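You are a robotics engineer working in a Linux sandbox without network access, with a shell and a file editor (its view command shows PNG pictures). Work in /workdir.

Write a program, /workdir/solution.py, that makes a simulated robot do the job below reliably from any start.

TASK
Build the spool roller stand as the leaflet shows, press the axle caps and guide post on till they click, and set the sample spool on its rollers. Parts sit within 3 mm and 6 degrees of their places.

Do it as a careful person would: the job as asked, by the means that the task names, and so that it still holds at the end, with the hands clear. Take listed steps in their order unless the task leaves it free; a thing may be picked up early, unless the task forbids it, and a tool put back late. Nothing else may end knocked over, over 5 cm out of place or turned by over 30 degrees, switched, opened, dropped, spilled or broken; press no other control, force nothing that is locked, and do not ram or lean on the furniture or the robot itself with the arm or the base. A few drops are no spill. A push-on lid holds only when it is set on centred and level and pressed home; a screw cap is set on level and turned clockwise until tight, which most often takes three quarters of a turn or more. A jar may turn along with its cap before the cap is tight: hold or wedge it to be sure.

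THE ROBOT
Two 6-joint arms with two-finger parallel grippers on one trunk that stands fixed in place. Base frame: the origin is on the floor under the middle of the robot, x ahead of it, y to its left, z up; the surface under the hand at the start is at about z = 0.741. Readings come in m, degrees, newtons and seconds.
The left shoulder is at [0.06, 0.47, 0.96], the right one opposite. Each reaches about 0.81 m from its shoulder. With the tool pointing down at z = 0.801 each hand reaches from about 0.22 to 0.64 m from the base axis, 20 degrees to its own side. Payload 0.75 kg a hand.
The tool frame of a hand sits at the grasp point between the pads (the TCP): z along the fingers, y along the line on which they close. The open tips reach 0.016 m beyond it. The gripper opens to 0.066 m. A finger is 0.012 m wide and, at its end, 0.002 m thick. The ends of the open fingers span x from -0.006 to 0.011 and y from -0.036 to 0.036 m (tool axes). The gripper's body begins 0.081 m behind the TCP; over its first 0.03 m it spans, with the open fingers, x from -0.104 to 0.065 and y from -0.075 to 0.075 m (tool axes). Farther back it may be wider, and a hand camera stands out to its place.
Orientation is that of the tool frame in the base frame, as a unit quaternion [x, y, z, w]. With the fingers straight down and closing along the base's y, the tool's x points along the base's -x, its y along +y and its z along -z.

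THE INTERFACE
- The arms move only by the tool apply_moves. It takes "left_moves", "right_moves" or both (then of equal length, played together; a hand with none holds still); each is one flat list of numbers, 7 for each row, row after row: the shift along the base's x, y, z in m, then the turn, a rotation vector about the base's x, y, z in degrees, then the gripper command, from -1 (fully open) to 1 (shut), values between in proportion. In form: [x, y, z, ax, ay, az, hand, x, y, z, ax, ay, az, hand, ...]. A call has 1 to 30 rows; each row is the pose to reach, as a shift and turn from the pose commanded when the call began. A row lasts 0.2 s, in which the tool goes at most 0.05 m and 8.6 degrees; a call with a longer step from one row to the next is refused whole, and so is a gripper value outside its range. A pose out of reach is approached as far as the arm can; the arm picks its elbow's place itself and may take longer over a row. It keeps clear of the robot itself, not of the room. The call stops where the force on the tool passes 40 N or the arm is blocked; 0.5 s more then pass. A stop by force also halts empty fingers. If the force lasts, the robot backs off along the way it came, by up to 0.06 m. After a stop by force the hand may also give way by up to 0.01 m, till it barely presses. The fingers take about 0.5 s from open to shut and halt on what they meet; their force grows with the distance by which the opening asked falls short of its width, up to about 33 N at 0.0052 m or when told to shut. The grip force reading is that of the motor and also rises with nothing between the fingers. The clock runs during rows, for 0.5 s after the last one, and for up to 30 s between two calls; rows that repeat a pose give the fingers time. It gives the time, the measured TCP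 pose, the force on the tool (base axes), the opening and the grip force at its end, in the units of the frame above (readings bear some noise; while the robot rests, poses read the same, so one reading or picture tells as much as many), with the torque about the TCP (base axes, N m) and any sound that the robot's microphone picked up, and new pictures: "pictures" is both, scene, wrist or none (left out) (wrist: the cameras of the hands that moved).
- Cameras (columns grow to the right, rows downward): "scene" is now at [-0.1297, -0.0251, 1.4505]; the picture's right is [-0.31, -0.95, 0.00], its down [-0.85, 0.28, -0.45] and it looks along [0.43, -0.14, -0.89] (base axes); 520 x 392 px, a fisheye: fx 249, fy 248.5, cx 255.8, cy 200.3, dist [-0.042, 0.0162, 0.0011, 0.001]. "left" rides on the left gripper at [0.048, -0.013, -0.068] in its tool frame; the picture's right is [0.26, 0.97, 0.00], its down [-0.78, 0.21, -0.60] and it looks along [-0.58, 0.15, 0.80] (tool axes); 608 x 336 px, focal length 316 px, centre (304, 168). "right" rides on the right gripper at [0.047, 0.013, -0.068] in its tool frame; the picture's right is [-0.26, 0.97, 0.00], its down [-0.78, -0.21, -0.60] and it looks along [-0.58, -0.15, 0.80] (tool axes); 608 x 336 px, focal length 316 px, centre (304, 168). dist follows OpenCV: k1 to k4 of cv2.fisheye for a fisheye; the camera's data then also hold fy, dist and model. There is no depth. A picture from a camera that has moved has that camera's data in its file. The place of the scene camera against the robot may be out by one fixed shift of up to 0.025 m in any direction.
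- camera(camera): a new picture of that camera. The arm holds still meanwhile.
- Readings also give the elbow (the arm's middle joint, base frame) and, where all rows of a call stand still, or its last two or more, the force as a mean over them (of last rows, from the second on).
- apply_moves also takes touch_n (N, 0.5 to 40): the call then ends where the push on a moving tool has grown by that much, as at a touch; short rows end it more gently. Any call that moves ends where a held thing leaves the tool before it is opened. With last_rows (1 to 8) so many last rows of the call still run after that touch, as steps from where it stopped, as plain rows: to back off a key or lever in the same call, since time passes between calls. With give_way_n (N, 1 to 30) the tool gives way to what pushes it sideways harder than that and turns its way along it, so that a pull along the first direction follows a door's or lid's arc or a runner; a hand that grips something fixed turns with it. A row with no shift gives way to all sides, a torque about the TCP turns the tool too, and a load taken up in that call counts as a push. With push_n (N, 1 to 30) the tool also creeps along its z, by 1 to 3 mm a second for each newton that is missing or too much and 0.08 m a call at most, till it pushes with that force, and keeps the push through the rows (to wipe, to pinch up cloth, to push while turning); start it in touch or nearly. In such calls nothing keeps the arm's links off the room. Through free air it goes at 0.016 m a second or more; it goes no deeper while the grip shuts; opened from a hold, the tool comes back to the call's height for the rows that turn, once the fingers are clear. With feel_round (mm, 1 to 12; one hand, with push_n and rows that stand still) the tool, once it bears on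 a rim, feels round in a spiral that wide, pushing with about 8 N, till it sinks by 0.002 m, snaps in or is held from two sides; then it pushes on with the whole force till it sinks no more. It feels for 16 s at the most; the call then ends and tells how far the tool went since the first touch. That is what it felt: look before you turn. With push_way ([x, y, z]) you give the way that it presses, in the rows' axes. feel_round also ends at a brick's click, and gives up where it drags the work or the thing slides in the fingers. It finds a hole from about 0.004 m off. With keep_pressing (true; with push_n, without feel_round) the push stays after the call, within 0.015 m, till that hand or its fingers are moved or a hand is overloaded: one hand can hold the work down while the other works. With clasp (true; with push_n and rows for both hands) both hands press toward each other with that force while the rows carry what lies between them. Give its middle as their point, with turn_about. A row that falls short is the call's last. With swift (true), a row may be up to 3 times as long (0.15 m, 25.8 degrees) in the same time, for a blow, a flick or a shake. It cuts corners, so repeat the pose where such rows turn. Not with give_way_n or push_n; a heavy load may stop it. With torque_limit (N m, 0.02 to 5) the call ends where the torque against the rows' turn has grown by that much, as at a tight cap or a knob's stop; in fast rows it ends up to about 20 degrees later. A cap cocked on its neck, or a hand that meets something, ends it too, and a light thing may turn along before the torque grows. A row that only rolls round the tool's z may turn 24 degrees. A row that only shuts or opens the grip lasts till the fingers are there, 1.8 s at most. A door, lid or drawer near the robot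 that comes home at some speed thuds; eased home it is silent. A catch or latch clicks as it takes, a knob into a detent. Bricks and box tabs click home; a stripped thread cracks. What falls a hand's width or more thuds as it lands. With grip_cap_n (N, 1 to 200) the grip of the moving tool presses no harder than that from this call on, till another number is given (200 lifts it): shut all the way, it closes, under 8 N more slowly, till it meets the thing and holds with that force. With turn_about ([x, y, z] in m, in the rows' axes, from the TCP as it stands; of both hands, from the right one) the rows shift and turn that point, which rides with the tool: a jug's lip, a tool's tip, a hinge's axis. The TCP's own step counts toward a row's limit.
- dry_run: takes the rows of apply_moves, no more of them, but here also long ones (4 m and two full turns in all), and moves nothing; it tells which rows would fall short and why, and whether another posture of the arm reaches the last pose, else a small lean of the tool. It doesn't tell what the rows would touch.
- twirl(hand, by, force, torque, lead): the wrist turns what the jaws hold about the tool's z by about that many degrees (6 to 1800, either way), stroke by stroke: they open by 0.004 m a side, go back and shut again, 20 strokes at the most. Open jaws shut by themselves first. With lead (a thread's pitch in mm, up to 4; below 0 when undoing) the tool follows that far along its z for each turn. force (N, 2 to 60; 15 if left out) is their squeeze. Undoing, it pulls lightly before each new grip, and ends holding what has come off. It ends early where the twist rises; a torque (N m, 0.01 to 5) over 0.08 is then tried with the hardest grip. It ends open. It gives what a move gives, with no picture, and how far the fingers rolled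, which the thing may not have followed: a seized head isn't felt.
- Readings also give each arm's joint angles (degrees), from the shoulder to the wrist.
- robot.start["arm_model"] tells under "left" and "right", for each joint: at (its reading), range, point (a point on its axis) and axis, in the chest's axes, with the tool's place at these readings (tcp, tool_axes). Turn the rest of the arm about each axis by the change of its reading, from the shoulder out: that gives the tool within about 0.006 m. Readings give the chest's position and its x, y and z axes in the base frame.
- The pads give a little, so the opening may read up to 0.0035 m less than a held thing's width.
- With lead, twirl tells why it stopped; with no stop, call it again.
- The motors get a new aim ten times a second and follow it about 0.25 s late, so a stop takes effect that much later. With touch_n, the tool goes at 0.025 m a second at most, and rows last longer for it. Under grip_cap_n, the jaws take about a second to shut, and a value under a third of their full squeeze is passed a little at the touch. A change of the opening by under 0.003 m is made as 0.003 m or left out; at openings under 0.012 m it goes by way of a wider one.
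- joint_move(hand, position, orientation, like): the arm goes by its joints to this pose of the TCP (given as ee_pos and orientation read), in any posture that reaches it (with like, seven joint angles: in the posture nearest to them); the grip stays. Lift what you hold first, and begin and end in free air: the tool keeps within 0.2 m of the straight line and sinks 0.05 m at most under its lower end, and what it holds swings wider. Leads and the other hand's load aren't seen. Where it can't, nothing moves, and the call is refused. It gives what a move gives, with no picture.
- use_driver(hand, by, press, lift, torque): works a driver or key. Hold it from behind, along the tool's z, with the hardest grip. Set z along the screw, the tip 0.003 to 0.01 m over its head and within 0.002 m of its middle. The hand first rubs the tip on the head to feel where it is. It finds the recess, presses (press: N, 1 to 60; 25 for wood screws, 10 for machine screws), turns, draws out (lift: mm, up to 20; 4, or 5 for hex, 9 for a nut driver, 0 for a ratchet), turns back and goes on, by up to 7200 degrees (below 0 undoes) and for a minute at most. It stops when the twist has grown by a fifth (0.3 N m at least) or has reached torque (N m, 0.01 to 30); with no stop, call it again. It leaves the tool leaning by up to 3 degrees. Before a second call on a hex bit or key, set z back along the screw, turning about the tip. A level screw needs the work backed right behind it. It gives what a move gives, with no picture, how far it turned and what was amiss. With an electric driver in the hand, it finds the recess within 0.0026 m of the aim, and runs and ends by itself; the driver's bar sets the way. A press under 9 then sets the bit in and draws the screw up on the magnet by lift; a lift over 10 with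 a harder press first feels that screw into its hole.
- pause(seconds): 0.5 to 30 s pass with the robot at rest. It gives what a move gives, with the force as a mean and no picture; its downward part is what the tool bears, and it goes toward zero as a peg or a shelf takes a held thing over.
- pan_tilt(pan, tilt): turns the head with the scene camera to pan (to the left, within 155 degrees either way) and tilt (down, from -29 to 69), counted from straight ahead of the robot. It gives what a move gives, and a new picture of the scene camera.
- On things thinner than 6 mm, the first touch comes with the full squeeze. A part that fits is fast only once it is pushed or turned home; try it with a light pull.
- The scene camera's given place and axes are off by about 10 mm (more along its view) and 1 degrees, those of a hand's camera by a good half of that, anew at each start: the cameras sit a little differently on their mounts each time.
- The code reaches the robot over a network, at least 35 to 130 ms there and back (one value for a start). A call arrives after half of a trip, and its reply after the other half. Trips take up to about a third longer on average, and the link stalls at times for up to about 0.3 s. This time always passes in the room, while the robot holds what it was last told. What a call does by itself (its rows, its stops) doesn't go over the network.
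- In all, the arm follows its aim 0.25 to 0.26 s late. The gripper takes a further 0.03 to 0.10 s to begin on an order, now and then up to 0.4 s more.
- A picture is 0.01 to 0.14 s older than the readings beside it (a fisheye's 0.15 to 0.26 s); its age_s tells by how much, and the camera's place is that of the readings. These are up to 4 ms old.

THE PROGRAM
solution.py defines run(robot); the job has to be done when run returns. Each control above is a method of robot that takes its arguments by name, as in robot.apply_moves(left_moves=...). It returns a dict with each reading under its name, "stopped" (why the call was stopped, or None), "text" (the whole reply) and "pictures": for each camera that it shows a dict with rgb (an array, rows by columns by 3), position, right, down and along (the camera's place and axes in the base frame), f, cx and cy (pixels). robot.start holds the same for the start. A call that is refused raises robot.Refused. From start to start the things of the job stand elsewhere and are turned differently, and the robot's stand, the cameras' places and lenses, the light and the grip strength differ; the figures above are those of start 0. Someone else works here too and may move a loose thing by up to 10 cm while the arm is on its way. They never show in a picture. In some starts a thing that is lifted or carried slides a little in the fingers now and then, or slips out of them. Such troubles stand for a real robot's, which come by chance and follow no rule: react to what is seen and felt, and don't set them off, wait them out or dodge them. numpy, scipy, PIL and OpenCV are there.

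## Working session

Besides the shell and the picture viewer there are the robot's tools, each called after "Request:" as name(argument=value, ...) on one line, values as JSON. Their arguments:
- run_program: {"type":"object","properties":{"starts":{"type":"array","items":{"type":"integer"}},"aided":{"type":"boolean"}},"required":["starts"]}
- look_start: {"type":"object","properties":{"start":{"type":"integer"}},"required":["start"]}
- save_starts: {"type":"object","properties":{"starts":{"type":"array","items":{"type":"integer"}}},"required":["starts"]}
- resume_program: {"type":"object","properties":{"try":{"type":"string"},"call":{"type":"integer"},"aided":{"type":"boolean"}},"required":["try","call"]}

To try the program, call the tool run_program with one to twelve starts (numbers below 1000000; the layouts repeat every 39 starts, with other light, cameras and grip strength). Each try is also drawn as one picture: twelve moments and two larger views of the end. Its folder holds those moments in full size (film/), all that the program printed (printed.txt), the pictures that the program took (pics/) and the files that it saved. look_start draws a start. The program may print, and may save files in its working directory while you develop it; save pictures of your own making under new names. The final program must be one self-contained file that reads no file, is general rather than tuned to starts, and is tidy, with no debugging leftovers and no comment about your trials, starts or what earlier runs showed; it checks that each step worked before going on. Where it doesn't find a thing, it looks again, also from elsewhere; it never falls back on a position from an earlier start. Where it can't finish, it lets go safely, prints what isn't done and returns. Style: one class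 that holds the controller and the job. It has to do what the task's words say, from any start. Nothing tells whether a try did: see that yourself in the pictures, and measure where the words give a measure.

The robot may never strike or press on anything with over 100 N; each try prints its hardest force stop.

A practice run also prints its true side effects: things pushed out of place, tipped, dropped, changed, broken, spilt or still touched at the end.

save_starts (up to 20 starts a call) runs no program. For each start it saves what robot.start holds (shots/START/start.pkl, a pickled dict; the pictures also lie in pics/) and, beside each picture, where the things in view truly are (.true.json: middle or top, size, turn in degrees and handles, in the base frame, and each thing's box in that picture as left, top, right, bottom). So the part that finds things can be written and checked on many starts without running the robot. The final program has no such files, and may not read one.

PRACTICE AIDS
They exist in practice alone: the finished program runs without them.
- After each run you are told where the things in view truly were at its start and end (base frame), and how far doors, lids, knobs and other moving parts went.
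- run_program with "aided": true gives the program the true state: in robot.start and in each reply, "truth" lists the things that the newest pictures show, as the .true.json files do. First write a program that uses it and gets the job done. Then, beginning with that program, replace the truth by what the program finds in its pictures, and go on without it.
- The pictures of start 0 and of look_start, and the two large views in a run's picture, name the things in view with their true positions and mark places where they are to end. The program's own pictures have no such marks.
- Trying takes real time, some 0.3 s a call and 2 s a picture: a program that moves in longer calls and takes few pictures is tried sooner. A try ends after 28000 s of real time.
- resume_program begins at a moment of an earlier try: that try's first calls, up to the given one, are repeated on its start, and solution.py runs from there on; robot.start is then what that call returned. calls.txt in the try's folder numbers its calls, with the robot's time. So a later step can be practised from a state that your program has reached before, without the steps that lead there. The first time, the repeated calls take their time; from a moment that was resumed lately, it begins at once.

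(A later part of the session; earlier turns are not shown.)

```bash
cd /workdir && cat > tools/ax.py <<'E'
# ax.py RUN [lo hi]: compact story of the axle steps
import sys,glob,re
d=sorted(glob.glob(f'/workdir/runs/{sys.argv[1]}*'),key=len)[0]; lo,hi=(int(sys.argv[2]),int(sys.argv[3])) if len(sys.argv)>3 else (0,10**6); o='';F=[];on=len(sys.argv)>3
for l in open(d+'/ev.txt'):
    p=l.split(None,2)
    if len(p)<3 or not p[0].isdigit() or not lo<=int(p[0])<=hi: continue
    s=p[2].strip()
    if s.startswith('> mount') and len(sys.argv)<4: on=s.split()[2] in '67'
    if not on: continue
    if s.startswith('PRINT dbg feed'): F.append(s.split()[3]); continue
    t=None
    if s.startswith('> seize axle'): t=f'\n{p[0]} S'
    elif s.startswith('> line_up'): t='L'
    elif s.startswith('> press_home'): t=f'P{p[0]}'
    elif s.startswith('> refind'): t='rf'
    elif s.startswith('PRINT seat'): t='s'+re.sub(r'\s+',' ',s[11:]).replace('[ ','[').replace(' ]',']')
    elif s.startswith('PRINT trouble'): t='!'+re.sub(r'the |stopped|\(.* hand\): ','',s[17:])[:28]
    if t:
        if F: o+=f' [{len(F)}x {F[0]}..{F[-1]}]'; F=[]
        o+=' '+t
print(o)
E
for r in 3 0 1 8; do echo -n == $r; python3 tools/ax.py 098_start$r; done
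```

```text
== 3 
646 S L [6x 0:95.7..5:94.0] L [6x 0:95.5..5:93.1] L [6x 0:95.2..5:93.5] !axle does not go in 
879 S L [6x 0:95.7..5:93.7] L [6x 0:95.2..5:93.9] L [6x 0:96.4..5:93.4] !axle does not go in 
1108 S L [5x 0:94.1..5:93.6] L [52x 0:94.5..17:17.2] s6 [18. -0.7 0.7] 1.5 P1400 s6 [0. -0.7 0.4] 0.7 
1711 S L [107x 0:96.1..24j:70.8] !base does not show where it  s7 [82.6 1.8 -9.8] 8.8 
2112 S [15x 0:82.8..24:75.2] !axle slipped out of fingers rf 
2241 S rf L [6x 0:95.6..5:94.9] L [5x 0:95.4..5:94.0] L [5x 0:96.0..5:94.0] !axle does not go in 
2522 S L [7x 0:96.7..5:93.0] L [6x 0:96.5..5:93.3] L ! held thing left tool; comma rf !axle is nowhere to be seen rf !axle is nowhere to be seen rf 
2843 S L [6x 0:96.7..5:93.6] L [6x 0:96.6..5:92.8] L [6x 0:95.1..5:92.9] !axle does not go in 
3073 S L ! in row 8 held thing left to rf !axle is nowhere to be seen rf 
3179 S ! held thing left tool; comma
== 0 
594 S ! held thing left tool; comma rf 
630 S L !no camera gets a view of pla 
676 S L [55x 0:96.7..24j:81.6] s6 [82.8 -0.1 -8.2] 5.9 
898 S [105x 0:82.8..17:18.9] s6 [24.3 -0.1 -0.9] 1.3 
1344 S [13x 0:24.0..21:18.4] s6 [21. -0.1 -0.2] 0.7 
1463 S [6x 0:19.9..9:18.9] s6 [20.6 -0.1 -0.1] 0.4 P1532 s6 [-0.1 -0.7 0.5] 0.5 
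1712 S L [44x 0:95.8..22:18.5] s7 [21.7 -0.5 0.3] 1.9 
1898 S [14x 0:21.2..24:18.9] s7 [20.9 -0.2 -0.1] 0.8 
1983 S [8x 0:19.7..13:19.0] s7 [21. -0.3 -0.1] 2.2 
2068 S [11x 0:20.3..19:18.7] s7 [20.9 -0.2 -0.2] 1.4 
2149 S [5x 0:19.5..7:18.9] s7 [20.7 -0.1 -0.3] 0.7 
2220 S [6x 0:19.5..10:19.0] s7 [20.9 -0.3 0.] 1.8 
2295 S [6x 0:19.5..9:18.8] s7 [20.9 -0.4 0.1] 1.9 
2369 S [4x 0:19.7..6:19.0] s7 [20.9 -0.4 0.2] 2.1 
2438 S [9x 0:19.7..15:18.9] s7 [20.6 -0.1 -0.2] 1.7 P2513 s7 [4.3 1. 1.5] 1.4 s5 [0.3 0.6 1.1] 2.0 P2690 !there is no free way for han
== 1 
647 S L [52x 0:94.9..17:18.9] s6 [19.5 -0.1 0.3] 1.2 P913 s6 [-0.2 -0.1 -0.5] 0.8 
1124 S L [5x 0:95.0..5:94.0] L [5x 0:95.3..5:93.9] L [5x 0:94.7..5:93.7] !axle does not go in 
1374 S L [5x 0:94.7..5:93.3] L [6x 0:96.1..5:93.6] L [5x 0:96.3..5:94.3] !axle does not go in 
1617 S L [5x 0:96.0..5:94.6] L [49x 0:95.1..17:18.8] s7 [19.2 -0.1 0.4] 2.6 P1885 s7 [-0.3 0.3 0.] 0.2
== 8 
575 S L [4x 0:96.1..0:91.2] !axle slipped out of fingers rf 
668 S !axle cannot be gripped 
671 S !axle cannot be gripped 
673 S !axle cannot be gripped 
675 S !axle cannot be gripped 
677 S !axle cannot be gripped 
679 S !axle cannot be gripped 
681 S !axle cannot be gripped 
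683 S !axle cannot be gripped 
685 S !axle cannot be gripped 
687 S !axle cannot be gripped
```

```bash
cd /workdir && cat tools/replay.py tools/dev.py | head -60; cat > tools/axv.py <<'E'
# axv.py idx...: crops of the in-hand axle sights
exec(open('/workdir/tools/replay.py').read()); S=pickle.load(open('/tmp/axset.pkl','rb')); ims=[]
if len(sys.argv)==1:
    for i,s in enumerate(S):
        B=s['base'][:3,:3]; print(i,s['name'],'fit-true',(B.T@(s['pose'][:3,3]-s['c'])/MM).round(1),'guess-true',(B.T@(s['guess'][:3,3]-s['c'])/MM).round(1),'tilt',90-s['tilt'],'fit',round(s['pose'][2,0]/DEG,1))
for a in sys.argv[1:]:
    s=S[int(a)]
    for v in s['views']:
        p=project(v,apply(s['pose'],[-20*MM,0,0]))[0]; im=cv2.getRectSubPix(np.uint8(np.clip(v.rgb[...,::-1]*200,0,255)),(220,150),tuple(map(float,p))); im=cv2.resize(im,None,fx=1.6,fy=1.6,interpolation=cv2.INTER_CUBIC); cv2.putText(im,a,(3,14),0,.5,(0,0,255),1); ims.append(im)
if ims: mont(ims,4)
E
./build.sh; python3 tools/axv.py | awk 'NR%2' | tr -s ' '
```

```text
exec(open('/workdir/tools/dev.py').read())
def load(tag):
    d=sorted(glob.glob(f'/workdir/runs/{tag}*'),key=len)[0]; return pickle.load(open(d+'/log.pkl','rb'))
class End(BaseException): pass
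class Replay:
    class Refused(Exception): pass
    def __init__(s,L,stop=10**9): s.start=L['start']; s.c=L['calls']; s.i=0; s.stop=min(stop,len(s.c))
    def __getattr__(s,n):
        def f(**k):
            if s.i>=s.stop: raise End()
            m,_,r=s.c[s.i]
            if m!=n: print('diverged',s.i,m,n); raise End()
            s.i+=1; return r
        return f
KN={k.name:k for k in (BASE,BEARING,ROLLER,AXLE,CAP,POST,SPOOL,BEARING_RACK,AXLE_RACK)}
def restore(L,i):
    """builder, thing and views of logged fit i"""
    F=L['fits'][i]; b=Builder(Replay(L)); b.table=F['table']
    b.things=[Record(number=n,kind=KN[t[0]],pose=t[1],on=t[2],lost=t[3]) for n,t in enumerate(F['things'])]
    for t in b.things: t.on=None if t.on is None else b.things[t.on]
    b.base=b.things[0]; V=[]
    for call,side,cam,tool,w in F['views']:
        for h,(P,ww) in F['hands'].items(): b.arms[h].pose,b.arms[h].width=P,ww
        a=b.arms[side]; a.pose,a.width,a.mount=tool,w,inv(tool)@cam; b.robot.i=call; V.append(b.look(a))
    return b,b.things[F['n']],V,F
def show(b,t,v,T,sc=1.5,size=None):
    im=cv2.resize((np.clip(v.rgb[...,::-1]*.85,0,1)**.75*255).astype(np.uint8),None,fx=sc,fy=sc,interpolation=cv2.INTER_CUBIC); g=placed(b.group(t),T); P=[]
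    for k,(shape,W) in enumerate(g):
        e=visible_edges(v,shape,W,g[:k]+g[k+1:]+b.bodies(t)+v.hand)
        if not len(e.points): continue
        uv=project(v,apply(W,e.points))[0]; f,w=find_edges(v,e,W,2); ok=(w>0)&(norm(f-uv,axis=1)<1); P+=list(uv)
        for q,o,a in zip(uv,e.outer,ok): cv2.circle(im,tuple(np.round(((q+.5)*sc-.5)*8).astype(int)),6,((0,255,0) if a else (0,0,255)) if o else (255,255,0),-1,cv2.LINE_AA,3)
    if size: im=cv2.getRectSubPix(im,size,tuple(np.round(((np.max(P,0)+np.min(P,0))/2 if P else v.centre)*sc)+.5))
    return np.ascontiguousarray(im[::-1,::-1])
import glob,pickle,json,sys,time
import os; os.environ['OPENBLAS_NUM_THREADS']='1'
_src=''.join(open(f).read() for f in sorted(glob.glob('/workdir/src/[0-9]*.py'))); open('/tmp/all.py','w').write(_src); exec(compile(_src,'/tmp/all.py','exec'))
if os.path.exists('/workdir/v/a.png'): os.remove('/workdir/v/a.png')
np.set_printoptions(precision=2,suppress=True,linewidth=200)
U=np.repeat([MM,DEG],3)
def campose(p):
    T=np.eye(4); T[:3,:3]=Rotation.from_matrix(np.array([p['right'],p['down'],p['along']]).T).as_matrix(); T[:3,3]=p['position']; return T
def pview(p,cam=None): return make_view(p['rgb'],campose(p) if cam is None else cam,p['f'],(p['cx']-.5,p['cy']-.5))
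def draw(view,items,sc=2,size=None,rot=True):
    im=cv2.resize((np.clip(view.rgb[...,::-1]*.85,0,1)**.75*255).astype(np.uint8),None,fx=sc,fy=sc,interpolation=cv2.INTER_CUBIC); c=None
    for shape,T in items:
        e=visible_edges(view,shape,T,[b for b in items if b[1] is not T]); uv=project(view,apply(T,e.points))[0]
        if c is None and len(uv): c=(uv.max(0)+uv.min(0))/2
        for q,o,p in zip(uv,e.outer,e.paint): cv2.circle(im,tuple(np.round(((q+.5)*sc-.5)*8).astype(int)),6,(0,255,255) if p=='unseen' else (0,255,0) if o else (255,255,0),-1,cv2.LINE_AA,3)
    if size:
        if c is None: c=view.centre
        im=cv2.getRectSubPix(im,(size[0],size[1]),tuple(np.round(c*sc)+.5))
    return np.ascontiguousarray(im[::-1,::-1]) if rot else im
def mont(ims,cols,f='/workdir/v/a.png'):
    H=max(i.shape[0] for i in ims);W=max(i.shape[1] for i in ims)
    ims=[cv2.copyMakeBorder(i,0,H-i.shape[0],0,W-i.shape[1],0) for i in ims]
    while len(ims)%cols: ims.append(ims[0]*0)
    cv2.imwrite(f,np.vstack([np.hstack(ims[i:i+cols]) for i in range(0,len(ims),cols)]))
def point_shift(S,S2,P):
    """displacement of edge points P of S when its corners move to those of S2"""
0 094_1:202 fit-true [ 1. -0.2 -0.5] guess-true [ 1.7 -1. -0.7] tilt 1 fit -0.9
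2 094_6:187 fit-true [-0.1 -0.8 -0.2] guess-true [ 0. -0.1 -0.3] tilt 0 fit -0.1
4 094_6:211 fit-true [ 0.4 1.9 -3.6] guess-true [ 0.1 0.9 -0.9] tilt 1 fit 2.5
6 094_8:196 fit-true [ 0. 1.3 -1.7] guess-true [-0.2 0.1 0.2] tilt -1 fit 2.4
8 098_0:257 fit-true [0.7 1. 0.4] guess-true [ 0.8 0.3 -2.9] tilt 3 fit -2.4
10 098_1:250 fit-true [ 1.4 1.1 -4.6] guess-true [ 2.1 -0.5 -3.6] tilt 5 fit -0.5
12 098_1:264 fit-true [ 0.3 -0.1 -3.6] guess-true [ 0.2 0.5 -4.4] tilt 4 fit -0.0
14 098_1:282 fit-true [ 0.5 0.8 -2.9] guess-true [ 0.5 1.8 -3.9] tilt 4 fit 0.0
16 098_1:300 fit-true [ 1.1 -0.2 -3.3] guess-true [ 1.6 -2.5 -1. ] tilt 0 fit 2.8
18 098_12:193 fit-true [ 0.3 2.1 -3. ] guess-true [ 0.5 1.3 -4.8] tilt 6 fit -2.0
20 098_12:228 fit-true [ 0.6 0.6 -1.1] guess-true [ 1. 0.8 -3.5] tilt 3 fit -1.8
22 098_18:210 fit-true [ 1.6 -1.9 1.7] guess-true [ 1.1 -2.6 6.4] tilt -3 fit 3.5
24 098_25:192 fit-true [ 0.1 -1.8 0. ] guess-true [ 0.8 -2.5 -2.2] tilt 4 fit -1.6
26 098_3:270 fit-true [ 1. 2.8 -3.6] guess-true [ 1. 1.7 -1.4] tilt 1 fit 0.9
28 098_3:284 fit-true [-0.5 1.6 -4.7] guess-true [-0.4 2.2 -5.5] tilt 4 fit -0.5
30 098_3:302 fit-true [ 0.2 2.1 -3.2] guess-true [ 0.2 2.9 -3. ] tilt 3 fit 0.6
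32 098_3:320 fit-true [-0.7 0.6 -2.4] guess-true [-0.6 0.6 -3.5] tilt 4 fit -1.4
34 098_3:346 fit-true [1.7 0.3 0.2] guess-true [ 2.3 0.3 -0.6] tilt -1 fit 1.0
36 098_3:408 fit-true [ 0.4 0.1 -0.5] guess-true [0.5 0.4 1. ] tilt -1 fit 2.4
38 098_3:425 fit-true [-0.1 1.1 -1.3] guess-true [ 0.7 0.9 -2.5] tilt 4 fit -1.3
40 098_3:540 fit-true [0.9 3.9 3.8] guess-true [ 1.2 5.9 -0.1] tilt 3 fit -2.4
42 098_3:554 fit-true [-0.2 -1.3 1. ] guess-true [-0.7 -0.9 4. ] tilt -4 fit 2.7
```

```bash
cd /workdir && python3 tools/axv.py 10 16 26 28 30 40 && echo ok
```

```text
ok
```

View /workdir/v/a.png

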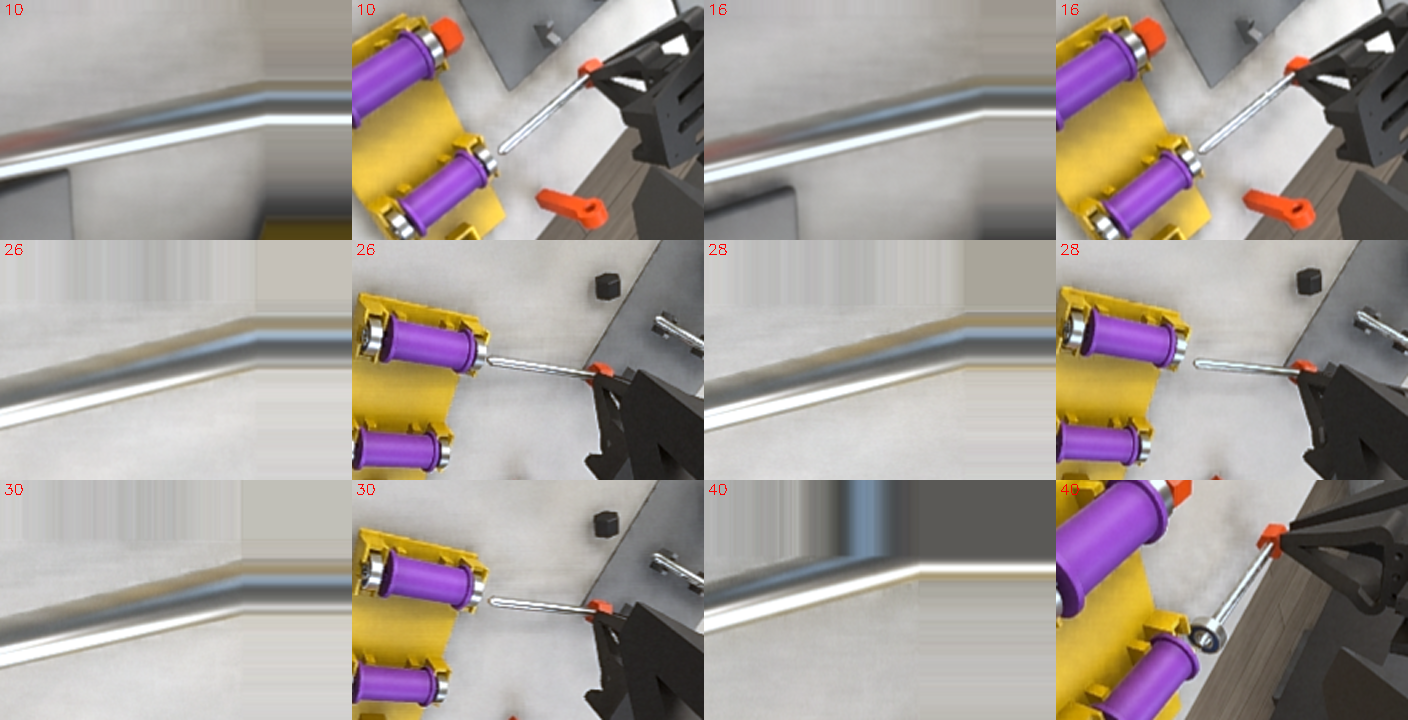

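```bash
cd /workdir && cat > tools/x19.py <<'E'

_mount = Builder.mount
def axerr(b, arm, thing):
    b.look(arm); A = [t for t in LAST.truth if t['name'] == 'steel axle']
    if not A: return np.zeros(3), 99
    t = min(A, key=lambda t: norm(np.array(t['centre']) - thing.pose[:3, 3]))
    return (np.array(t['centre']) - thing.pose[:3, 3]) / MM, 90 - t['tilt']
def mount(self, number):
    thing = self.parts[number]; R = thing.on.pose[:3, :3].T
    V = [(f'face{d}', pinches((49, 0, 0), X, 14, [0], d, spare=7)) for d in (-4.7, -3.5, -2.5)]
    V += [(f'tang{s}', [g for g in pinches((49, s, 0), X, 14, [0], 3, spare=7)]) for s in (10,)]
    V += [(f'shaft{x}', pinches((x, 0, 0), Y, 7.5, [0], 4, spare=9)) for x in (35,)]
    V += [('head', pinches((49, 0, 0), Y, 18.5, [0], 4, spare=9))]
    global serves; s0 = serves; serves = lambda *a: True
    for name, grips in V:
        AXLE.grips = grips; AXLE.alike = turns(X, 6)
        try:
            arm, _ = self.seize(thing); e0, t0 = axerr(self, arm, thing); o = f'EXC {name} w{arm.width/MM:.1f} t{t0}'
            self.lift(arm); e, t = axerr(self, arm, thing); o += f' | {(R @ (e - e0)).round(1)} t{t}'
            T = arm.pose; self.glide(arm, pose(Z * .05) @ T, stride=1); self.glide(arm, T, stride=1); self.robot.pause(seconds=30)
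            e, t = axerr(self, arm, thing); o += f' | {(R @ (e - e0)).round(1)} t{t} e0 {(R @ e0).round(1)}'
            print(o); self.inspect = lambda *a: True
            self.set_down(arm, *arm.source); del self.inspect
        except RuntimeError as e:
            print('EXC', name, e); self.free_hands()
    serves = s0
    AXLE.grips = pinches((35, 0, 0), Y, 7.5, (-10, 0, 10), 4, spare=9); serves = lambda *a: True
    self.inspect = lambda *a: True
    self.put_in(number); print('EXC seat', self.seating(number))
    raise KeyError
Builder.mount = mount
E
sed -i 's/if not seen or step.kind is AXLE and abs(arm.load.pose\[:3, 0\] @ arm.pose\[:3, 2\]) > 5.5 \* DEG:/if not seen:/' src/74_handle.py; python3 tools/resume.py 098_start3 6 tools/x19.py
```

```text
098_start3 call 646
```

Request:
resume_program(try="098_start3", call=646, aided=true)

```text
start 3: the program ran to its end; ended at 1421 s after 314 calls; force stops 0; side effects: none; picture: runs/099_start3/film.png
truly, at the start (base frame, m): roller stand base middle [0.458, -0.034, 0.758], turned 111.0 degrees; blue bearing middle [0.41, 0.224, 0.766], turned -174.0 degrees; blue bearing middle [0.418, 0.153, 0.766], turned -174.0 degrees; blue bearing middle [0.475, 0.232, 0.766], turned -174.0 degrees; blue bearing middle [0.483, 0.16, 0.766], turned -174.0 degrees; flanged roller middle [0.548, 0.204, 0.768], turned -174.0 degrees; flanged roller middle [0.618, 0.211, 0.768], turned -174.0 degrees; steel axle middle [0.423, -0.235, 0.764], turned -14.0 degrees; steel axle middle [0.474, -0.246, 0.764], turned -14.0 degrees; small sample spool middle [0.581, -0.266, 0.82], turned -12.0 degrees; black axle cap middle [0.393, 0.078, 0.754], turned 119.0 degrees; filament guide post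 middle [0.309, -0.135, 0.779], turned -121.0 degrees; bearing rack middle [0.518, 0.2, 0.756], turned -84.0 degrees; axle rack middle [0.529, -0.254, 0.755], turned -102.0 degrees
truly, at the end (base frame, m): roller stand base middle [0.38, -0.002, 0.758], turned -92.0 degrees; blue bearing middle [0.441, 0.033, 0.769], turned -2.0 degrees; blue bearing middle [0.439, -0.04, 0.769], turned -2.0 degrees; blue bearing middle [0.361, 0.035, 0.77], turned 178.0 degrees; blue bearing middle [0.359, -0.037, 0.77], turned -2.0 degrees; flanged roller middle [0.44, -0.004, 0.768], turned -2.0 degrees; flanged roller middle [0.36, -0.001, 0.769], turned 178.0 degrees; steel axle middle [0.435, -0.222, 0.764], turned -14.0 degrees; steel axle middle [0.486, -0.237, 0.764], turned -14.0 degrees; small sample spool middle [0.592, -0.26, 0.82], turned -14.0 degrees; black axle cap middle [0.361, 0.177, 0.754], turned 150.0 degrees; filament guide post middle [0.309, -0.135, 0.779], turned -121.0 degrees; axle rack middle [0.54, -0.247, 0.755], turned -104.0 degrees; bearing rack middle [0.517, 0.201, 0.756], turned -84.0 degrees; blue t-shirt middle [0.503, 0.584, 0.767], its own corners (two of the hem, then the upper outer ends) [[0.452, 0.562, 0.749], [0.507, 0.59, 0.747], [0.534, 0.522, 0.747], [0.461, 0.7, 0.747]], the middle of its top edge [0.549, 0.619, 0.747], 22% lying open
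EXC face-4.7 w12.9 t2 | [-0.2 -0.6 -0.4] t3 | [ 0.1  0.8 -1.1] t2 e0 [ 1.3 -1.6  2.4]
EXC face-3.5 w13.3 t10 | [ 0.4 -0.8 -2.4] t8 | [ 0.  -0.7 -3.9] t7 e0 [ 0.4 -1.2  6.8]
EXC face-2.5 w13.3 t11 | [-0.2  1.5 -4.1] t6 | [ 0.1  1.3 -4.9] t5 e0 [ 0.1 -1.6  7.1]
EXC tang10 w12.9 t0 | [ 0.7 -0.3 -0.1] t1 | [ 0.5 -0.5 -1.2] t1 e0 [1.1 1.6 2.2]
EXC shaft35 stopped (right hand): the held thing left the tool; the commanded pose is now the measured one
EXC head w18.5 t0 | [-0.2 -0.2 -0.6] t0 | [ 0.6 -0.4 -1.4] t-1 e0 [ 1.2 -1.2  0.6]
trouble: 6 the fingers missed the axle
EXC AttributeError("Can't get local object 'mount.<locals>.<lambda>'") ['build:1887', 'persist:1866', 'snap:1967']
311 calls 31 pics 1420.5 s; real 321
```

```bash
cd /workdir && cat > tools/x19.py <<'E'

_mount, _drive = Builder.mount, Builder.drive
def true_out(b, arm, y):
    b.look(arm); T = LAST.truth; B = [t for t in T if t['name'] == 'roller stand base']
    if not B: return 'nobase'
    B = B[0]; F = inv(pose([*B['centre'][:2], B['foot_top_z'][0]], Z * B['yaw'] * DEG)); o = ''
    for n, x in ('steel axle', 50), ('blue bearing', 36):
        P = [np.r_[apply(F, t['centre']) / MM - [1, y, 24], 90 - t['tilt']] for t in T if t['name'] == n]
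        if P: o += n[-3:] + str(min(P, key=lambda p: norm(p[:3] - X * x)).round(1))
    return ' '.join(o.split())
N = [0]
def drive(self, arm, q, free=True):
    _drive(self, arm, q, free)
    if 'feed' in [sys._getframe(k).f_code.co_name for k in (1, 2)]:
        N[0] += 1
        if N[0] % 4 == 1: print('EXC', round(norm(arm.push[:3])), round((inv(self.base.pose) @ arm.load.pose)[0, 3] / MM - 1, 1), round(arm.width / MM, 1), true_out(self, arm, STEPS[self.done].seat[1, 3] / MM))
Builder.drive = drive
def mount(self, number):
    AXLE.grips = pinches((15, 0, 0), Y, 7.5, (-10, 0, 10), 4, spare=9); STEPS[number].short = 40 * MM
    Builder.inspect = lambda *a: True
    try: self.put_in(number); print('EXC seat', self.seating(number))
    except RuntimeError as e: print('EXC', e)
    raise KeyError
Builder.mount = mount
E
python3 tools/resume.py 098_start3 6 tools/x19.py
```

```text
098_start3 call 646
```

Request:
resume_program(try="098_start3", call=646, aided=true)

```text
start 3: the program ran to its end; ended at 1211 s after 221 calls; force stops 0; side effects: rs axle is still touched; picture: runs/100_start3/film.png
truly, at the start (base frame, m): roller stand base middle [0.458, -0.034, 0.758], turned 111.0 degrees; blue bearing middle [0.41, 0.224, 0.766], turned -174.0 degrees; blue bearing middle [0.418, 0.153, 0.766], turned -174.0 degrees; blue bearing middle [0.475, 0.232, 0.766], turned -174.0 degrees; blue bearing middle [0.483, 0.16, 0.766], turned -174.0 degrees; flanged roller middle [0.548, 0.204, 0.768], turned -174.0 degrees; flanged roller middle [0.618, 0.211, 0.768], turned -174.0 degrees; steel axle middle [0.423, -0.235, 0.764], turned -14.0 degrees; steel axle middle [0.474, -0.246, 0.764], turned -14.0 degrees; small sample spool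 middle [0.581, -0.266, 0.82], turned -12.0 degrees; black axle cap middle [0.393, 0.078, 0.754], turned 119.0 degrees; filament guide post middle [0.309, -0.135, 0.779], turned -121.0 degrees; bearing rack middle [0.518, 0.2, 0.756], turned -84.0 degrees; axle rack middle [0.529, -0.254, 0.755], turned -102.0 degrees
truly, at the end (base frame, m): roller stand base middle [0.382, 0.0, 0.758], turned -92.0 degrees; blue bearing middle [0.443, 0.033, 0.769], turned -2.0 degrees; blue bearing middle [0.363, 0.036, 0.77], turned 178.0 degrees; flanged roller middle [0.441, -0.004, 0.768], turned -2.0 degrees; flanged roller middle [0.362, 0.0, 0.768], turned 178.0 degrees; steel axle middle [0.438, -0.103, 0.775], turned 117.0 degrees; steel axle middle [0.473, -0.246, 0.764], turned -12.0 degrees; small sample spool middle [0.583, -0.266, 0.82], turned 168.0 degrees; black axle cap middle [0.499, -0.142, 0.754], turned 30.0 degrees; filament guide post middle [0.309, -0.135, 0.779], turned -121.0 degrees; bearing rack middle [0.517, 0.201, 0.756], turned -84.0 degrees; axle rack middle [0.527, -0.255, 0.755], turned -102.0 degrees; planet gear middle [0.518, -0.446, 0.758], turned -84.0 degrees; planet gear middle [0.598, -0.462, 0.758], turned -77.0 degrees; roller stand leaflet middle [0.831, -0.018, 0.878], turned -93.0 degrees; planet gear middle [0.541, -0.521, 0.758], turned -91.0 degrees
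EXC 0 95.2 6.3 xle[92. 0.3 4. -3. ]ing[-37.1 -0.2 -1. 0. ]
EXC 5 93.7 6.3 xle[90. -0.8 3. -3. ]ing[-37.1 -0.2 -1. 0. ]
EXC 1 93.7 6.3 xle[90. -0.8 3. -2. ]ing[-37.1 -0.2 -1. 0. ]
EXC 0 95.7 6.3 xle[92. -0.7 4. -2. ]ing[-37.1 -0.2 -1. 0. ]
EXC 5 93.4 6.3 xle[90. 0.2 3. -3. ]ing[-37.1 0.8 -1. 0. ]
EXC the axle does not go in
EXC KeyError() ['build:1887', 'persist:1866', 'mount:1924']
218 calls 21 pics 1210.8 s; real 258
```

```bash
cd /workdir && cat > tools/axe.py <<'E'
# axe.py RUN...: true minus believed place of the axle against the stand just before each entry
exec(open('/workdir/tools/replay.py').read())
for run in sys.argv[1:]:
    L=load(run); E=[l.split() for l in open(sorted(glob.glob(f'/workdir/runs/{run}*'),key=len)[0]+'/ev.txt')]
    for i,e in enumerate(E):
        if e[2:3]==['fit'] and e[4:6]==['thre','base']:
            F=L['fits'][int(e[3])]; T=L['calls'][F['views'][0][0]][2]['truth']; T=T['things'] if isinstance(T,dict) else T
            B=[t for t in T if t['name']=='roller stand base']; old=''
            k=F['views'][0][0]
            while not B:
                k-=1; old='*'
                if L['calls'][k][0]=='camera': x=L['calls'][k][2]['truth']; B=[t for t in (x['things'] if isinstance(x,dict) else x) if t['name']=='roller stand base']
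            B=B[0]; G=inv(pose([*B['centre'][:2],B['foot_top_z'][0]],Z*B['yaw']*DEG)); tool=F['views'][0][3]
            P=min([t[1] for t in F['things'] if t[0]=='axle'],key=lambda P:norm(apply(P,[.04,0,0])-tool[:3,3]))
            A=min([t for t in T if t['name']=='steel axle'],key=lambda t:norm(t['centre']-P[:3,3])); Q=inv(F['guess'])@P
            fe=[]
            for x in E[i+1:]:
                if x[3:5]==['dbg','feed']: fe.append(x[5])
                elif fe and x[2]=='>': break
            print(run,e[0],old,e[6],'out',round(Q[0,3]/MM),'d',((apply(G,A['centre'])-Q[:3,3])/MM).round(1),'tilt',90-A['tilt'],round(Q[2,0]/DEG,1),'yaw',round((A['yaw']-B['yaw'])%180-90),round(np.arctan2(Q[1,0],Q[0,0])/DEG,1),fe[:8][-1:])
E
python3 tools/axe.py 100_start3 098_start3 098_start1 | tr -s ' '; python3 tools/ev.py 100_start3 0 150 '^fit' | cut -c1-110
```

```text
100_start3 45 NONE out 104 d [-3.3 -1.3 0.9] tilt 0 -0.2 yaw -23 0.4 ['5:94.0']
100_start3 112 NONE out 104 d [-3.5 -1.7 0.9] tilt 1 -0.1 yaw 48 0.5 ['5:94.2']
100_start3 178 NONE out 103 d [-3. -1.6 1. ] tilt 1 -0.4 yaw 44 -0.2 ['5:93.7']
098_start3 687 NONE out 103 d [-0.2 -2.3 3.3] tilt 1 0.9 yaw -2 -0.6 ['5:94.0']
098_start3 750 NONE out 104 d [-0. -2.9 5.4] tilt 1 2.2 yaw -1 -0.2 ['5:93.1']
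098_start3 813 NONE out 104 d [ 1. -4.3 4.3] tilt 4 -0.5 yaw -6 0.5 ['5:93.5']
098_start3 927 NONE out 105 d [ 0.9 -3.5 2.9] tilt 3 0.5 yaw -3 -0.5 ['5:93.7']
098_start3 988 NONE out 104 d [ 0.2 -1.1 3.1] tilt 3 0.6 yaw -1 0.6 ['5:93.9']
098_start3 1046 NONE out 103 d [ 0.7 -1. 2.5] tilt 3 -0.5 yaw -2 0.5 ['5:93.4']
098_start3 1153 NONE out 105 d [0.2 0.2 2.5] tilt 4 -1.5 yaw -17 -0.4 ['5:93.6']
098_start3 1222 NONE out 103 d [ 0.8 0.5 -0.8] tilt 1 -1.6 yaw 0 1.2 ['0:90.2']
098_start3 1756 NONE out 104 d [-1.8 -1.9 0.7] tilt -1 0.6 yaw 2 0.0 ['2:91.9']
098_start3 2143 0.56/141 out 84 d [-0.1 1.6 1.5] tilt 10 -8.7 yaw -13 2.3 ['13:82.9']
098_start3 2338 NONE out 104 d [-0.6 -1.7 -0.2] tilt 1 -0.3 yaw -1 -0.7 ['5:94.9']
098_start3 2399 NONE out 105 d [-0.4 -1.7 0.5] tilt -1 2.4 yaw 0 0.1 ['5:94.0']
098_start3 2466 NONE out 105 d [-0.4 -2.2 2.2] tilt 1 2.3 yaw 0 -0.5 ['5:94.0']
098_start3 2571 NONE out 104 d [ 0. -1.8 1.3] tilt 4 -1.3 yaw -1 -1.4 ['5:93.0']
098_start3 2641 NONE out 106 d [-0.2 -0.4 0.2] tilt -3 4.4 yaw 2 0.7 ['5:93.3']
098_start3 2884 NONE out 105 d [-0.7 -3.3 -3.8] tilt 2 -2.4 yaw -3 2.1 ['5:93.6']
098_start3 2951 NONE out 104 d [0.5 0.9 0.4] tilt 0 1.4 yaw -2 -1.5 ['5:92.8']
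098_start3 3018 NONE out 105 d [ 1.2 2.2 -0.7] tilt -4 2.6 yaw 5 -0.4 ['5:92.9']
098_start1 699 NONE out 102 d [-1.9 0.7 0.2] tilt 3 -2.8 yaw -8 0.6 ['0:90.6']
098_start1 1179 NONE out 103 d [-1.2 -2.5 3.3] tilt 4 -0.3 yaw -5 -2.2 ['5:94.0']
098_start1 1244 NONE out 104 d [-0.9 -1. 3.9] tilt 3 2.0 yaw -1 -0.0 ['5:93.9']
098_start1 1305 NONE out 104 d [-0.2 0.2 3.4] tilt 4 0.1 yaw -2 0.0 ['5:93.7']
098_start1 1425 NONE out 104 d [-0.5 -0.9 3.9] tilt 1 2.9 yaw -2 -2.3 ['5:93.3']
098_start1 1485 1.00/18 out 103 d [-0.5 -0.6 2.8] tilt 4 0.2 yaw -2 0.5 ['5:93.6']
098_start1 1554 0.96/25 out 105 d [-0.9 -1.9 1.7] tilt 3 0.3 yaw -2 0.1 ['5:94.3']
098_start1 1660 NONE out 104 d [-1. -0. 3.1] tilt 0 3.0 yaw 0 -1.4 ['5:94.6']
098_start1 1724 NONE out 104 d [-0.7 0.1 -0.5] tilt 3 -2.2 yaw -5 0.2 ['0:90.4']
3 f0 seiz axle rack .56/224 d [.1 .8 .1 .1 .1 1.1] err[1.1 2.2 -.6] 
3 f1 seiz axle .75/85 d [-.9 -2.3 -.1 0 0 -.8] err[-.5 -2.4 -.3] tilt 90 
29 f2 gaug base .88/403 d [.6 -.5 .1 -.1 -.1 -.2] err[1.1 1.7 .8] 
29 f3 gaug base NONE 
29 f4 gaug base NONE 
29 f5 tie base .88/404 d [.1 0 .1 0 0 0] err[1.1 1.7 .9] 
33 f6 reac base .78/298 d [-.1 .8 -.3 -.3 0 -.1] err[1 2.5 .5] 
45 f7 thre base NONE 
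96 f8 gaug base .79/368 d [-.4 .7 -.5 0 .1 -.3] err[-.3 1.4 .4] 
96 f9 gaug base NONE 
96 f10 gaug base NONE 
96 f11 tie base .77/369 d [.1 .1 -.2 0 .1 0] err[-.2 1.4 .1] 
103 f12 reac base .79/293 d [1 .5 .1 -.3 .1 -.3] err[.7 1.8 .5] 
112 f13 thre base NONE 
```

```bash
cd /workdir && cp -r src /tmp/src_c12 && cat > /tmp/e.py <<'E'
exec(open('/workdir/tools/ed.py').read())
sub("""                                 steel=[cylinder(3.7, -52, 42, corners=16), cylinder(1.6, -55.5, -52, 3.7, 16)]),""",
"""                                 chrome=[cylinder(3.7, -52, 42, corners=16)],
                                 unseen=[cylinder(1.6, -55.5, -52, 3.7, 16)]),""")
sub("'grey', 'steel', 'unseen']","'grey', 'steel', 'chrome', 'unseen']")
sub("""    return Record(points=points, across=across, size=size, outer=outer, paint=shape.paint[index])
""","""    shaft, stride = shape.paint[index] == 'chrome', np.ones((len(index), 1))
    points[shaft] = points[shaft] * X + T[2, :3] * SHEEN_HEIGHT
    stride[shaft, 0] = SHAFT_RADIUS / 4 * view.focal / project(view, apply(T, points[shaft]))[1]
    size[shaft] *= (outer * abs(shape.runs[index, 0]))[shaft]
    return Record(points=points, across=across, stride=stride, size=size, outer=outer, paint=shape.paint[index])
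""")
fn('find_edges','''
def profiles(image, pixels, steps, reach, smoothness=cv2.INTER_CUBIC):
    """An image along a line through each pixel, at every half step up to so many steps to both sides."""
    grid = np.float32(pixels[:, None] + steps[:, None] * np.arange(-reach, reach + 0.1, 0.5)[:, None])
    return cv2.remap(image, grid, None, smoothness, borderMode=cv2.BORDER_REPLICATE)


def sheen(lines):
    """How much each place along the lines looks like the middle of a shaft that is eight steps thick.

    A shaft has no outline, as its sides mirror the table. Only its top is unlike the ground on both sides.
    """
    spans = np.lib.stride_tricks.sliding_window_view(lines, 23, axis=1)
    unlike = np.minimum(abs(spans - spans[..., :1]).max(2), abs(spans - spans[..., -1:]).max(2))
    return np.minimum(unlike, SAT) @ np.hanning(23) / 11 * 0.2 / SAT


def find_edges(view, edges, T, reach):
    """Where the picture shows each edge point, within so many strides across it, and how much that counts."""
    pixels, steps = project(view, apply(T, edges.points))[0], edges.across * edges.stride
    if not len(pixels):
        return pixels, np.zeros(0)
    lines = profiles(view.rgb, pixels, steps, reach + 2)
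    drops = lines[:, 2:-4] - lines[:, 4:-2]
    strength = np.abs(drops.mean(2))
    worth = np.where(edges.outer, 1.0, 0.3 * (reach < 3.5)) * edges.size
    for colour in set(edges.paint[edges.outer]):
        own = (edges.paint == colour) & edges.outer
        if colour in TINTS:
            inside = has_colour(lines[own], colour, 0.6)[:, :-6] | (colour == 'black')
            strength[own] = (drops[own] @ np.float32(TINTS[colour])) * inside
        elif colour == 'chrome':
            strength[own] = sheen(profiles(view.rgb, pixels[own], steps[own], reach + 6))
    strength *= profiles(np.uint8(~view.hidden), pixels, steps, reach + 0.5, cv2.INTER_NEAREST)
    before, here, after = strength[:, :-2], strength[:, 1:-1], strength[:, 2:]
    offsets = np.arange(-reach, reach + 0.1, 0.5)
    peaks = here * (here >= before) * (here >= after)
    best = np.arange(len(peaks)), np.argmax(peaks * np.exp(-0.5 * (offsets / reach) ** 2), axis=1)
    between = (before - after)[best] / ((before - 2 * here + after)[best] - 1e-9)
    found = pixels + steps * (offsets[best[1]] + 0.25 * np.clip(between, -1, 1))[:, None]
    return found, worth * (peaks[best] > max(0.025, 4 * view.grain))
''')
fn('edge_equations','''
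def edge_equations(view, edges, T, found):
    """The misfit of edge points in strides, and its change with a shift and turn of the shape."""
    points, across = apply(T, edges.points), edges.across / edges.stride
    pixels, depths = project(view, points)
    slope = np.c_[across * view.focal, -(across * (pixels - view.centre)).sum(1)] / depths[:, None]
    slope = slope @ view.camera[:3, :3].T
    return ((pixels - found) * across).sum(1), np.c_[slope, np.cross(points - T[:3, 3], slope)]
''')
sub("TINTS = {","SHAFT_RADIUS, SHEEN_HEIGHT, SAT = 3.7 * MM, 1 * MM, 0.12\nTINTS = {")
E
python3 /tmp/e.py; cat > tools/axt.py <<'E'
exec(open('/workdir/tools/replay.py').read()); S=pickle.load(open('/tmp/axset.pkl','rb'))
def go(s):
    b=Builder.__new__(Builder); t=Record(kind=AXLE,pose=s['guess'],on=None,lost=False); b.things=[t]
    b.match=lambda thing,views,guess,prior,reaches,jolt=np.zeros(6): fit([(v,[(AXLE.shape,np.eye(4))],o) for v,o in zip(views,s['others'])],guess,prior,reaches,jolt)
    prior=certainty(PRI,t.pose,s['tool']@pose(FINGERTIPS)); f=b.recheck(t,s['views'],prior)
    return np.r_[s['base'][:3,:3].T@(t.pose[:3,3]-s['c'])/MM,f.support if f else 0,90-s['tilt']+t.pose[2,0]/DEG]
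for a in sys.argv[1:]:
    PRI=(1.5,.5,1.5,5,5,2); exec(a); t0=time.time(); R=np.array([go(s) for s in S]); print(a,'med',np.median(R,0).round(2),'sd',R.std(0).round(2),round(time.time()-t0))
    print(' '.join(f'{i}:{r.round(1)}' for i,r in enumerate(R) if abs(r[1:3]).max()>1.5 or r[3]<.6))
E
python3 tools/axt.py "SAT=.12" "SAT=.07" "SAT=.2" | tr -s ' '
```

```text
SAT=.12 med [ 0.45 -0.46 -1.05 0.88 1.08] sd [0.63 1.23 1.26 0.04 0.9 ] 4
0:[ 0.9 0.1 -1.8 0.9 0.4] 1:[ 0.4 -1.4 -1.7 0.9 -0.1] 2:[-0. 0.2 -1.5 0.9 0.3] 5:[ 0.9 -0.6 -1.7 0.9 0.5] 6:[-0.2 0.4 -1.9 0.8 1.2] 7:[ 0.9 1.5 -1.7 0.8 1.8] 9:[ 1.6 -0.4 -2. 0.9 1.3] 10:[ 1.4 -0.7 -2. 0.9 1.5] 11:[ 0.7 -1. -2.2 0.9 1.4] 12:[-0.1 -2.1 0.4 0.9 1.5] 13:[ 0.7 -1.7 -1.3 0.9 1.2] 16:[ 1.1 -1.5 -1.4 0.8 0.7] 19:[ 0.3 1.2 -2.7 0.9 1.9] 21:[ 0.6 -1.3 -3.4 0.8 4. ] 22:[ 1.8 -0.9 2.3 0.8 -0.7] 23:[1.3 1.9 0.1 0.9 0.5] 24:[ 0.1 -6.1 3.5 0.8 -2. ] 25:[ 0.9 -1.3 -4.1 0.9 2.2]
SAT=.07 med [ 0.46 -0.33 -1.03 0.88 1.14] sd [0.66 0.86 0.95 0.03 0.76] 4
1:[ 0.4 -1.3 -1.6 0.9 0.1] 5:[ 0.8 -0.4 -1.9 0.9 0.7] 7:[ 1. 1.2 -2.3 0.8 2.3] 9:[ 1.5 -0.6 -1.9 0.9 1.2] 10:[ 1.4 -0.6 -1.8 0.9 1.2] 11:[ 0.8 -0.9 -2.4 0.9 1.4] 12:[ 0. -1.6 -0.5 0.8 0.9] 13:[ 0.6 -1.7 -1.3 0.9 1.3] 19:[ 0.3 1.1 -2.5 0.9 1.8] 21:[ 0.5 -0.8 -2.8 0.8 4.1] 23:[1.2 2.1 0.2 0.9 0.1] 24:[ 0. -2. 0.5 0.8 1.7] 25:[ 0.8 -1.3 -3.8 0.9 2.3] 27:[ 0.3 -0.9 -1.6 0.9 0.8]
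SAT=.2 med [ 0.38 -0.24 -1.13 0.88 1.19] sd [0.64 0.97 1.23 0.05 0.94] 6
0:[ 1. 0.3 -1.9 0.9 0.3] 1:[ 0.4 -1.4 -1.7 0.9 -0.1] 5:[ 0.8 -0.7 -2. 0.9 1. ] 6:[-0. 1. -2.6 0.8 1.3] 7:[ 0.2 2.1 0.6 0.9 -0. ] 9:[ 1.5 -0.3 -2.1 0.8 1.6] 10:[ 1.4 -0.7 -2. 0.9 1.4] 11:[ 0.8 -1. -2.3 0.9 1.4] 12:[-0.1 -2. 0.2 0.8 1.7] 13:[ 0.6 -1.7 -1.3 0.9 1.2] 16:[ 1.2 -1.6 -1.6 0.8 0.5] 17:[ 0.9 0. -2.6 0.8 0.1] 19:[ 0.4 1.6 -2.5 0.9 1.5] 21:[ 0.7 -1. -2.5 0.8 3. ] 23:[1.3 1.9 0.1 0.9 0.5] 25:[ 0.9 -1.3 -4.2 0.9 2.2] 27:[ 0.4 -1. -1.5 0.9 0.7] 40:[-0. -2.2 3.5 0.9 -2.6] 42:[ 0.3 -1.3 -1.6 0.9 1.5]
```

```bash
cd /workdir && sed -i 's/^    print(. ..join(f.{i}/    if a==sys.argv[-1]: print(" ".join(f'"'"'{i}/' tools/axt.py && cat >> tools/axt.py <<'E'
ims=[]
for i in np.argsort(-abs(R[:,4]))[:6]:
    s=S[i]; b=Builder.__new__(Builder); t=Record(kind=AXLE,pose=s['guess'],on=None,lost=False); b.things=[t]
    b.match=lambda thing,views,guess,prior,reaches,jolt=np.zeros(6): fit([(v,[(AXLE.shape,np.eye(4))],o) for v,o in zip(views,s['others'])],guess,prior,reaches,jolt)
    b.recheck(t,s['views'],certainty(PRI,t.pose,s['tool']@pose(FINGERTIPS)))
    for v,sc in zip(s['views'],(.9,1.9)): im=draw(v,[(AXLE.shape,t.pose)],sc,(340,190)); cv2.putText(im,f'{i} {R[i,4]:.1f}',(3,14),0,.5,(0,0,255),1); ims.append(im)
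mont(ims,4)
E
python3 tools/axt.py "SAT=.07;SHEEN_HEIGHT=.0005" "SAT=.12;SHEEN_HEIGHT=0" "SAT=.04" "SAT=.07" | tr -s ' '
```

```text
SAT=.07;SHEEN_HEIGHT=.0005 med [ 0.42 -0.29 -0.67 0.88 0.76] sd [0.65 0.88 1.18 0.04 1.13] 3
SAT=.12;SHEEN_HEIGHT=0 med [ 0.45 -0.1 -0.23 0.88 0.45] sd [0.66 0.9 0.99 0.04 0.8 ] 3
SAT=.04 med [ 0.35 0.05 -0.39 0.85 0.79] sd [0.69 1.02 1.85 0.05 1.74] 5
SAT=.07 med [ 0.43 -0.18 -0.35 0.88 0.48] sd [0.65 0.81 1.11 0.04 1.31] 3
7:[ 1.1 1.1 -1.8 0.8 1.1] 11:[ 0.8 -0.8 -1.6 0.9 0.6] 13:[ 0.6 -1.6 -0.4 0.9 0.6] 18:[ 0.3 -0.1 -2.1 0.8 2.8] 19:[ 0.4 1. -1.7 0.9 1.2] 21:[ 0.5 0. -4.5 0.8 7.5] 23:[ 1.1 1.9 0.9 0.9 -0.1] 25:[ 0.8 -1.2 -3. 0.9 1.4] 38:[-0.1 1.3 -1.7 0.8 3. ] 43:[ 0.6 -1.4 1.8 0.8 1.8]
```

View /workdir/v/a.png

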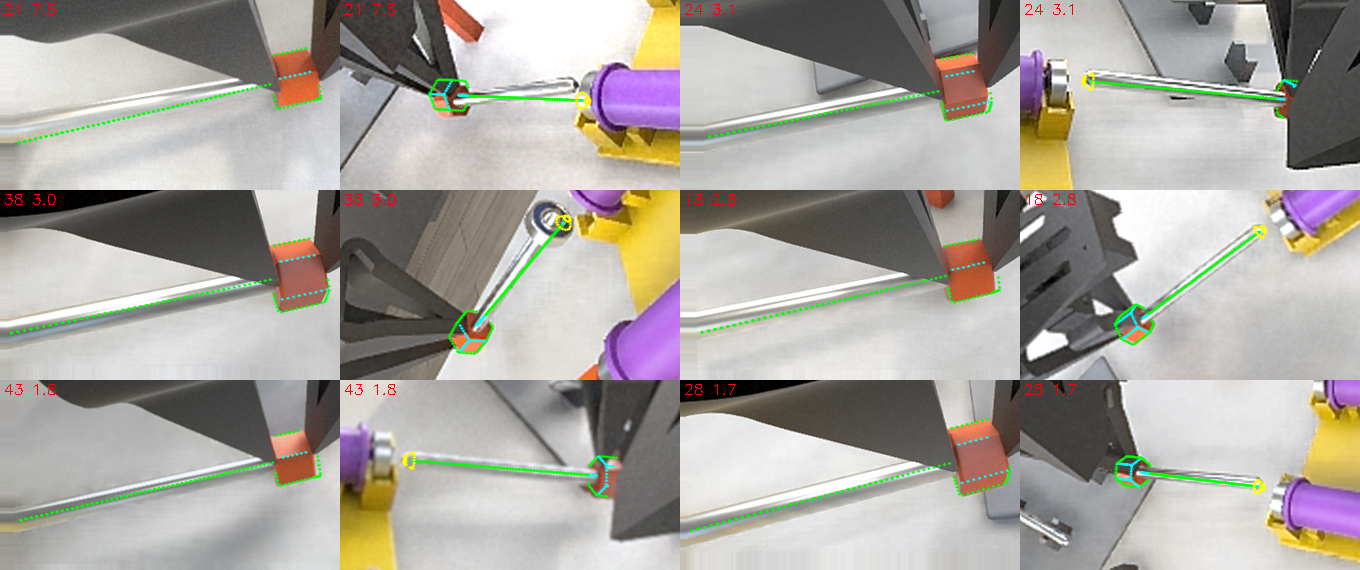

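```bash
cd /workdir && cat > /tmp/e.py <<'E'
exec(open('/workdir/tools/ed.py').read())
sub("""    return np.minimum(unlike, SAT) @ np.hanning(23) / 11 * 0.2 / SAT
""","""    return cv2.blur(np.minimum(unlike / SAT, 1) @ np.hanning(23) / 11, (7, 1))[:, 3:-3] - FLOOR
""")
sub("reach + 6))","reach + 7.5))")
sub("SHAFT_RADIUS, SHEEN_HEIGHT, SAT = 3.7 * MM, 1 * MM, 0.12","SHAFT_RADIUS, SHEEN_HEIGHT, SAT, FLOOR = 3.7 * MM, 0 * MM, 0.12, 0.4")
E
python3 /tmp/e.py; python3 tools/axt.py "SAT=.07" "FLOOR=.6" "SAT=.12" "FLOOR=.5"  "SAT=.2;FLOOR=.3" "FLOOR=.4" "SAT=.3;FLOOR=.25" "SAT=.12;FLOOR=.4" | tr -s ' '
```

```text
SAT=.07 med [ 0.37 -0.47 -0.15 0.82 0.52] sd [0.71 0.85 0.99 0.07 0.75] 29
FLOOR=.6 med [ 0.34 -0.49 -0.17 0.82 0.51] sd [0.7 0.85 0.98 0.06 0.77] 29
SAT=.12 med [ 0.41 -0.39 -0.2 0.84 0.51] sd [0.67 0.92 1.06 0.07 0.73] 20
FLOOR=.5 med [ 0.43 -0.41 -0.23 0.85 0.48] sd [0.69 0.91 1.06 0.07 0.74] 15
SAT=.2;FLOOR=.3 med [ 0.48 -0.14 -0.38 0.86 0.6 ] sd [0.67 0.93 1.56 0.08 1.37] 20
FLOOR=.4 med [ 0.47 -0.12 -0.38 0.86 0.6 ] sd [0.66 0.93 1.56 0.08 1.33] 26
SAT=.3;FLOOR=.25 med [ 0.44 -0.44 -0.47 0.84 0.63] sd [0.69 1.05 1.51 0.07 1.1 ] 25
SAT=.12;FLOOR=.4 med [ 0.44 -0.43 -0.24 0.84 0.47] sd [0.69 0.91 1.04 0.07 0.78] 15
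7:[ 0.2 1.8 1.1 0.8 -0.7] 11:[ 0.8 -1. -1.8 0.8 0.7] 12:[-0.3 -2.6 1.8 0.7 0.1] 13:[ 0.6 -1.7 -0.6 0.8 0.9] 14:[-0.1 -0.9 1.7 0.8 0.9] 16:[ 1.2 -1.6 -0.9 0.8 0.3] 19:[ 0.4 1.1 -1.6 0.9 0.6] 21:[ 0.8 -1.1 -2.7 0.8 2.4] 23:[ 1.2 2. 0.9 0.8 -0.1] 25:[ 0.8 -1.4 -3.2 0.9 1.3]
```

```bash
cd /workdir && sed -i 's/np.argsort(-abs(R\[:,4\]))\[:6\]/np.argsort(-norm(R[:,1:3],axis=1))[:6]/' tools/axt.py && python3 tools/axt.py "SAT=.1;FLOOR=.45" | head -1
```

```text
SAT=.1;FLOOR=.45 med [ 0.37 -0.46 -0.11  0.84  0.54] sd [0.66 0.89 1.03 0.06 0.71] 14
```

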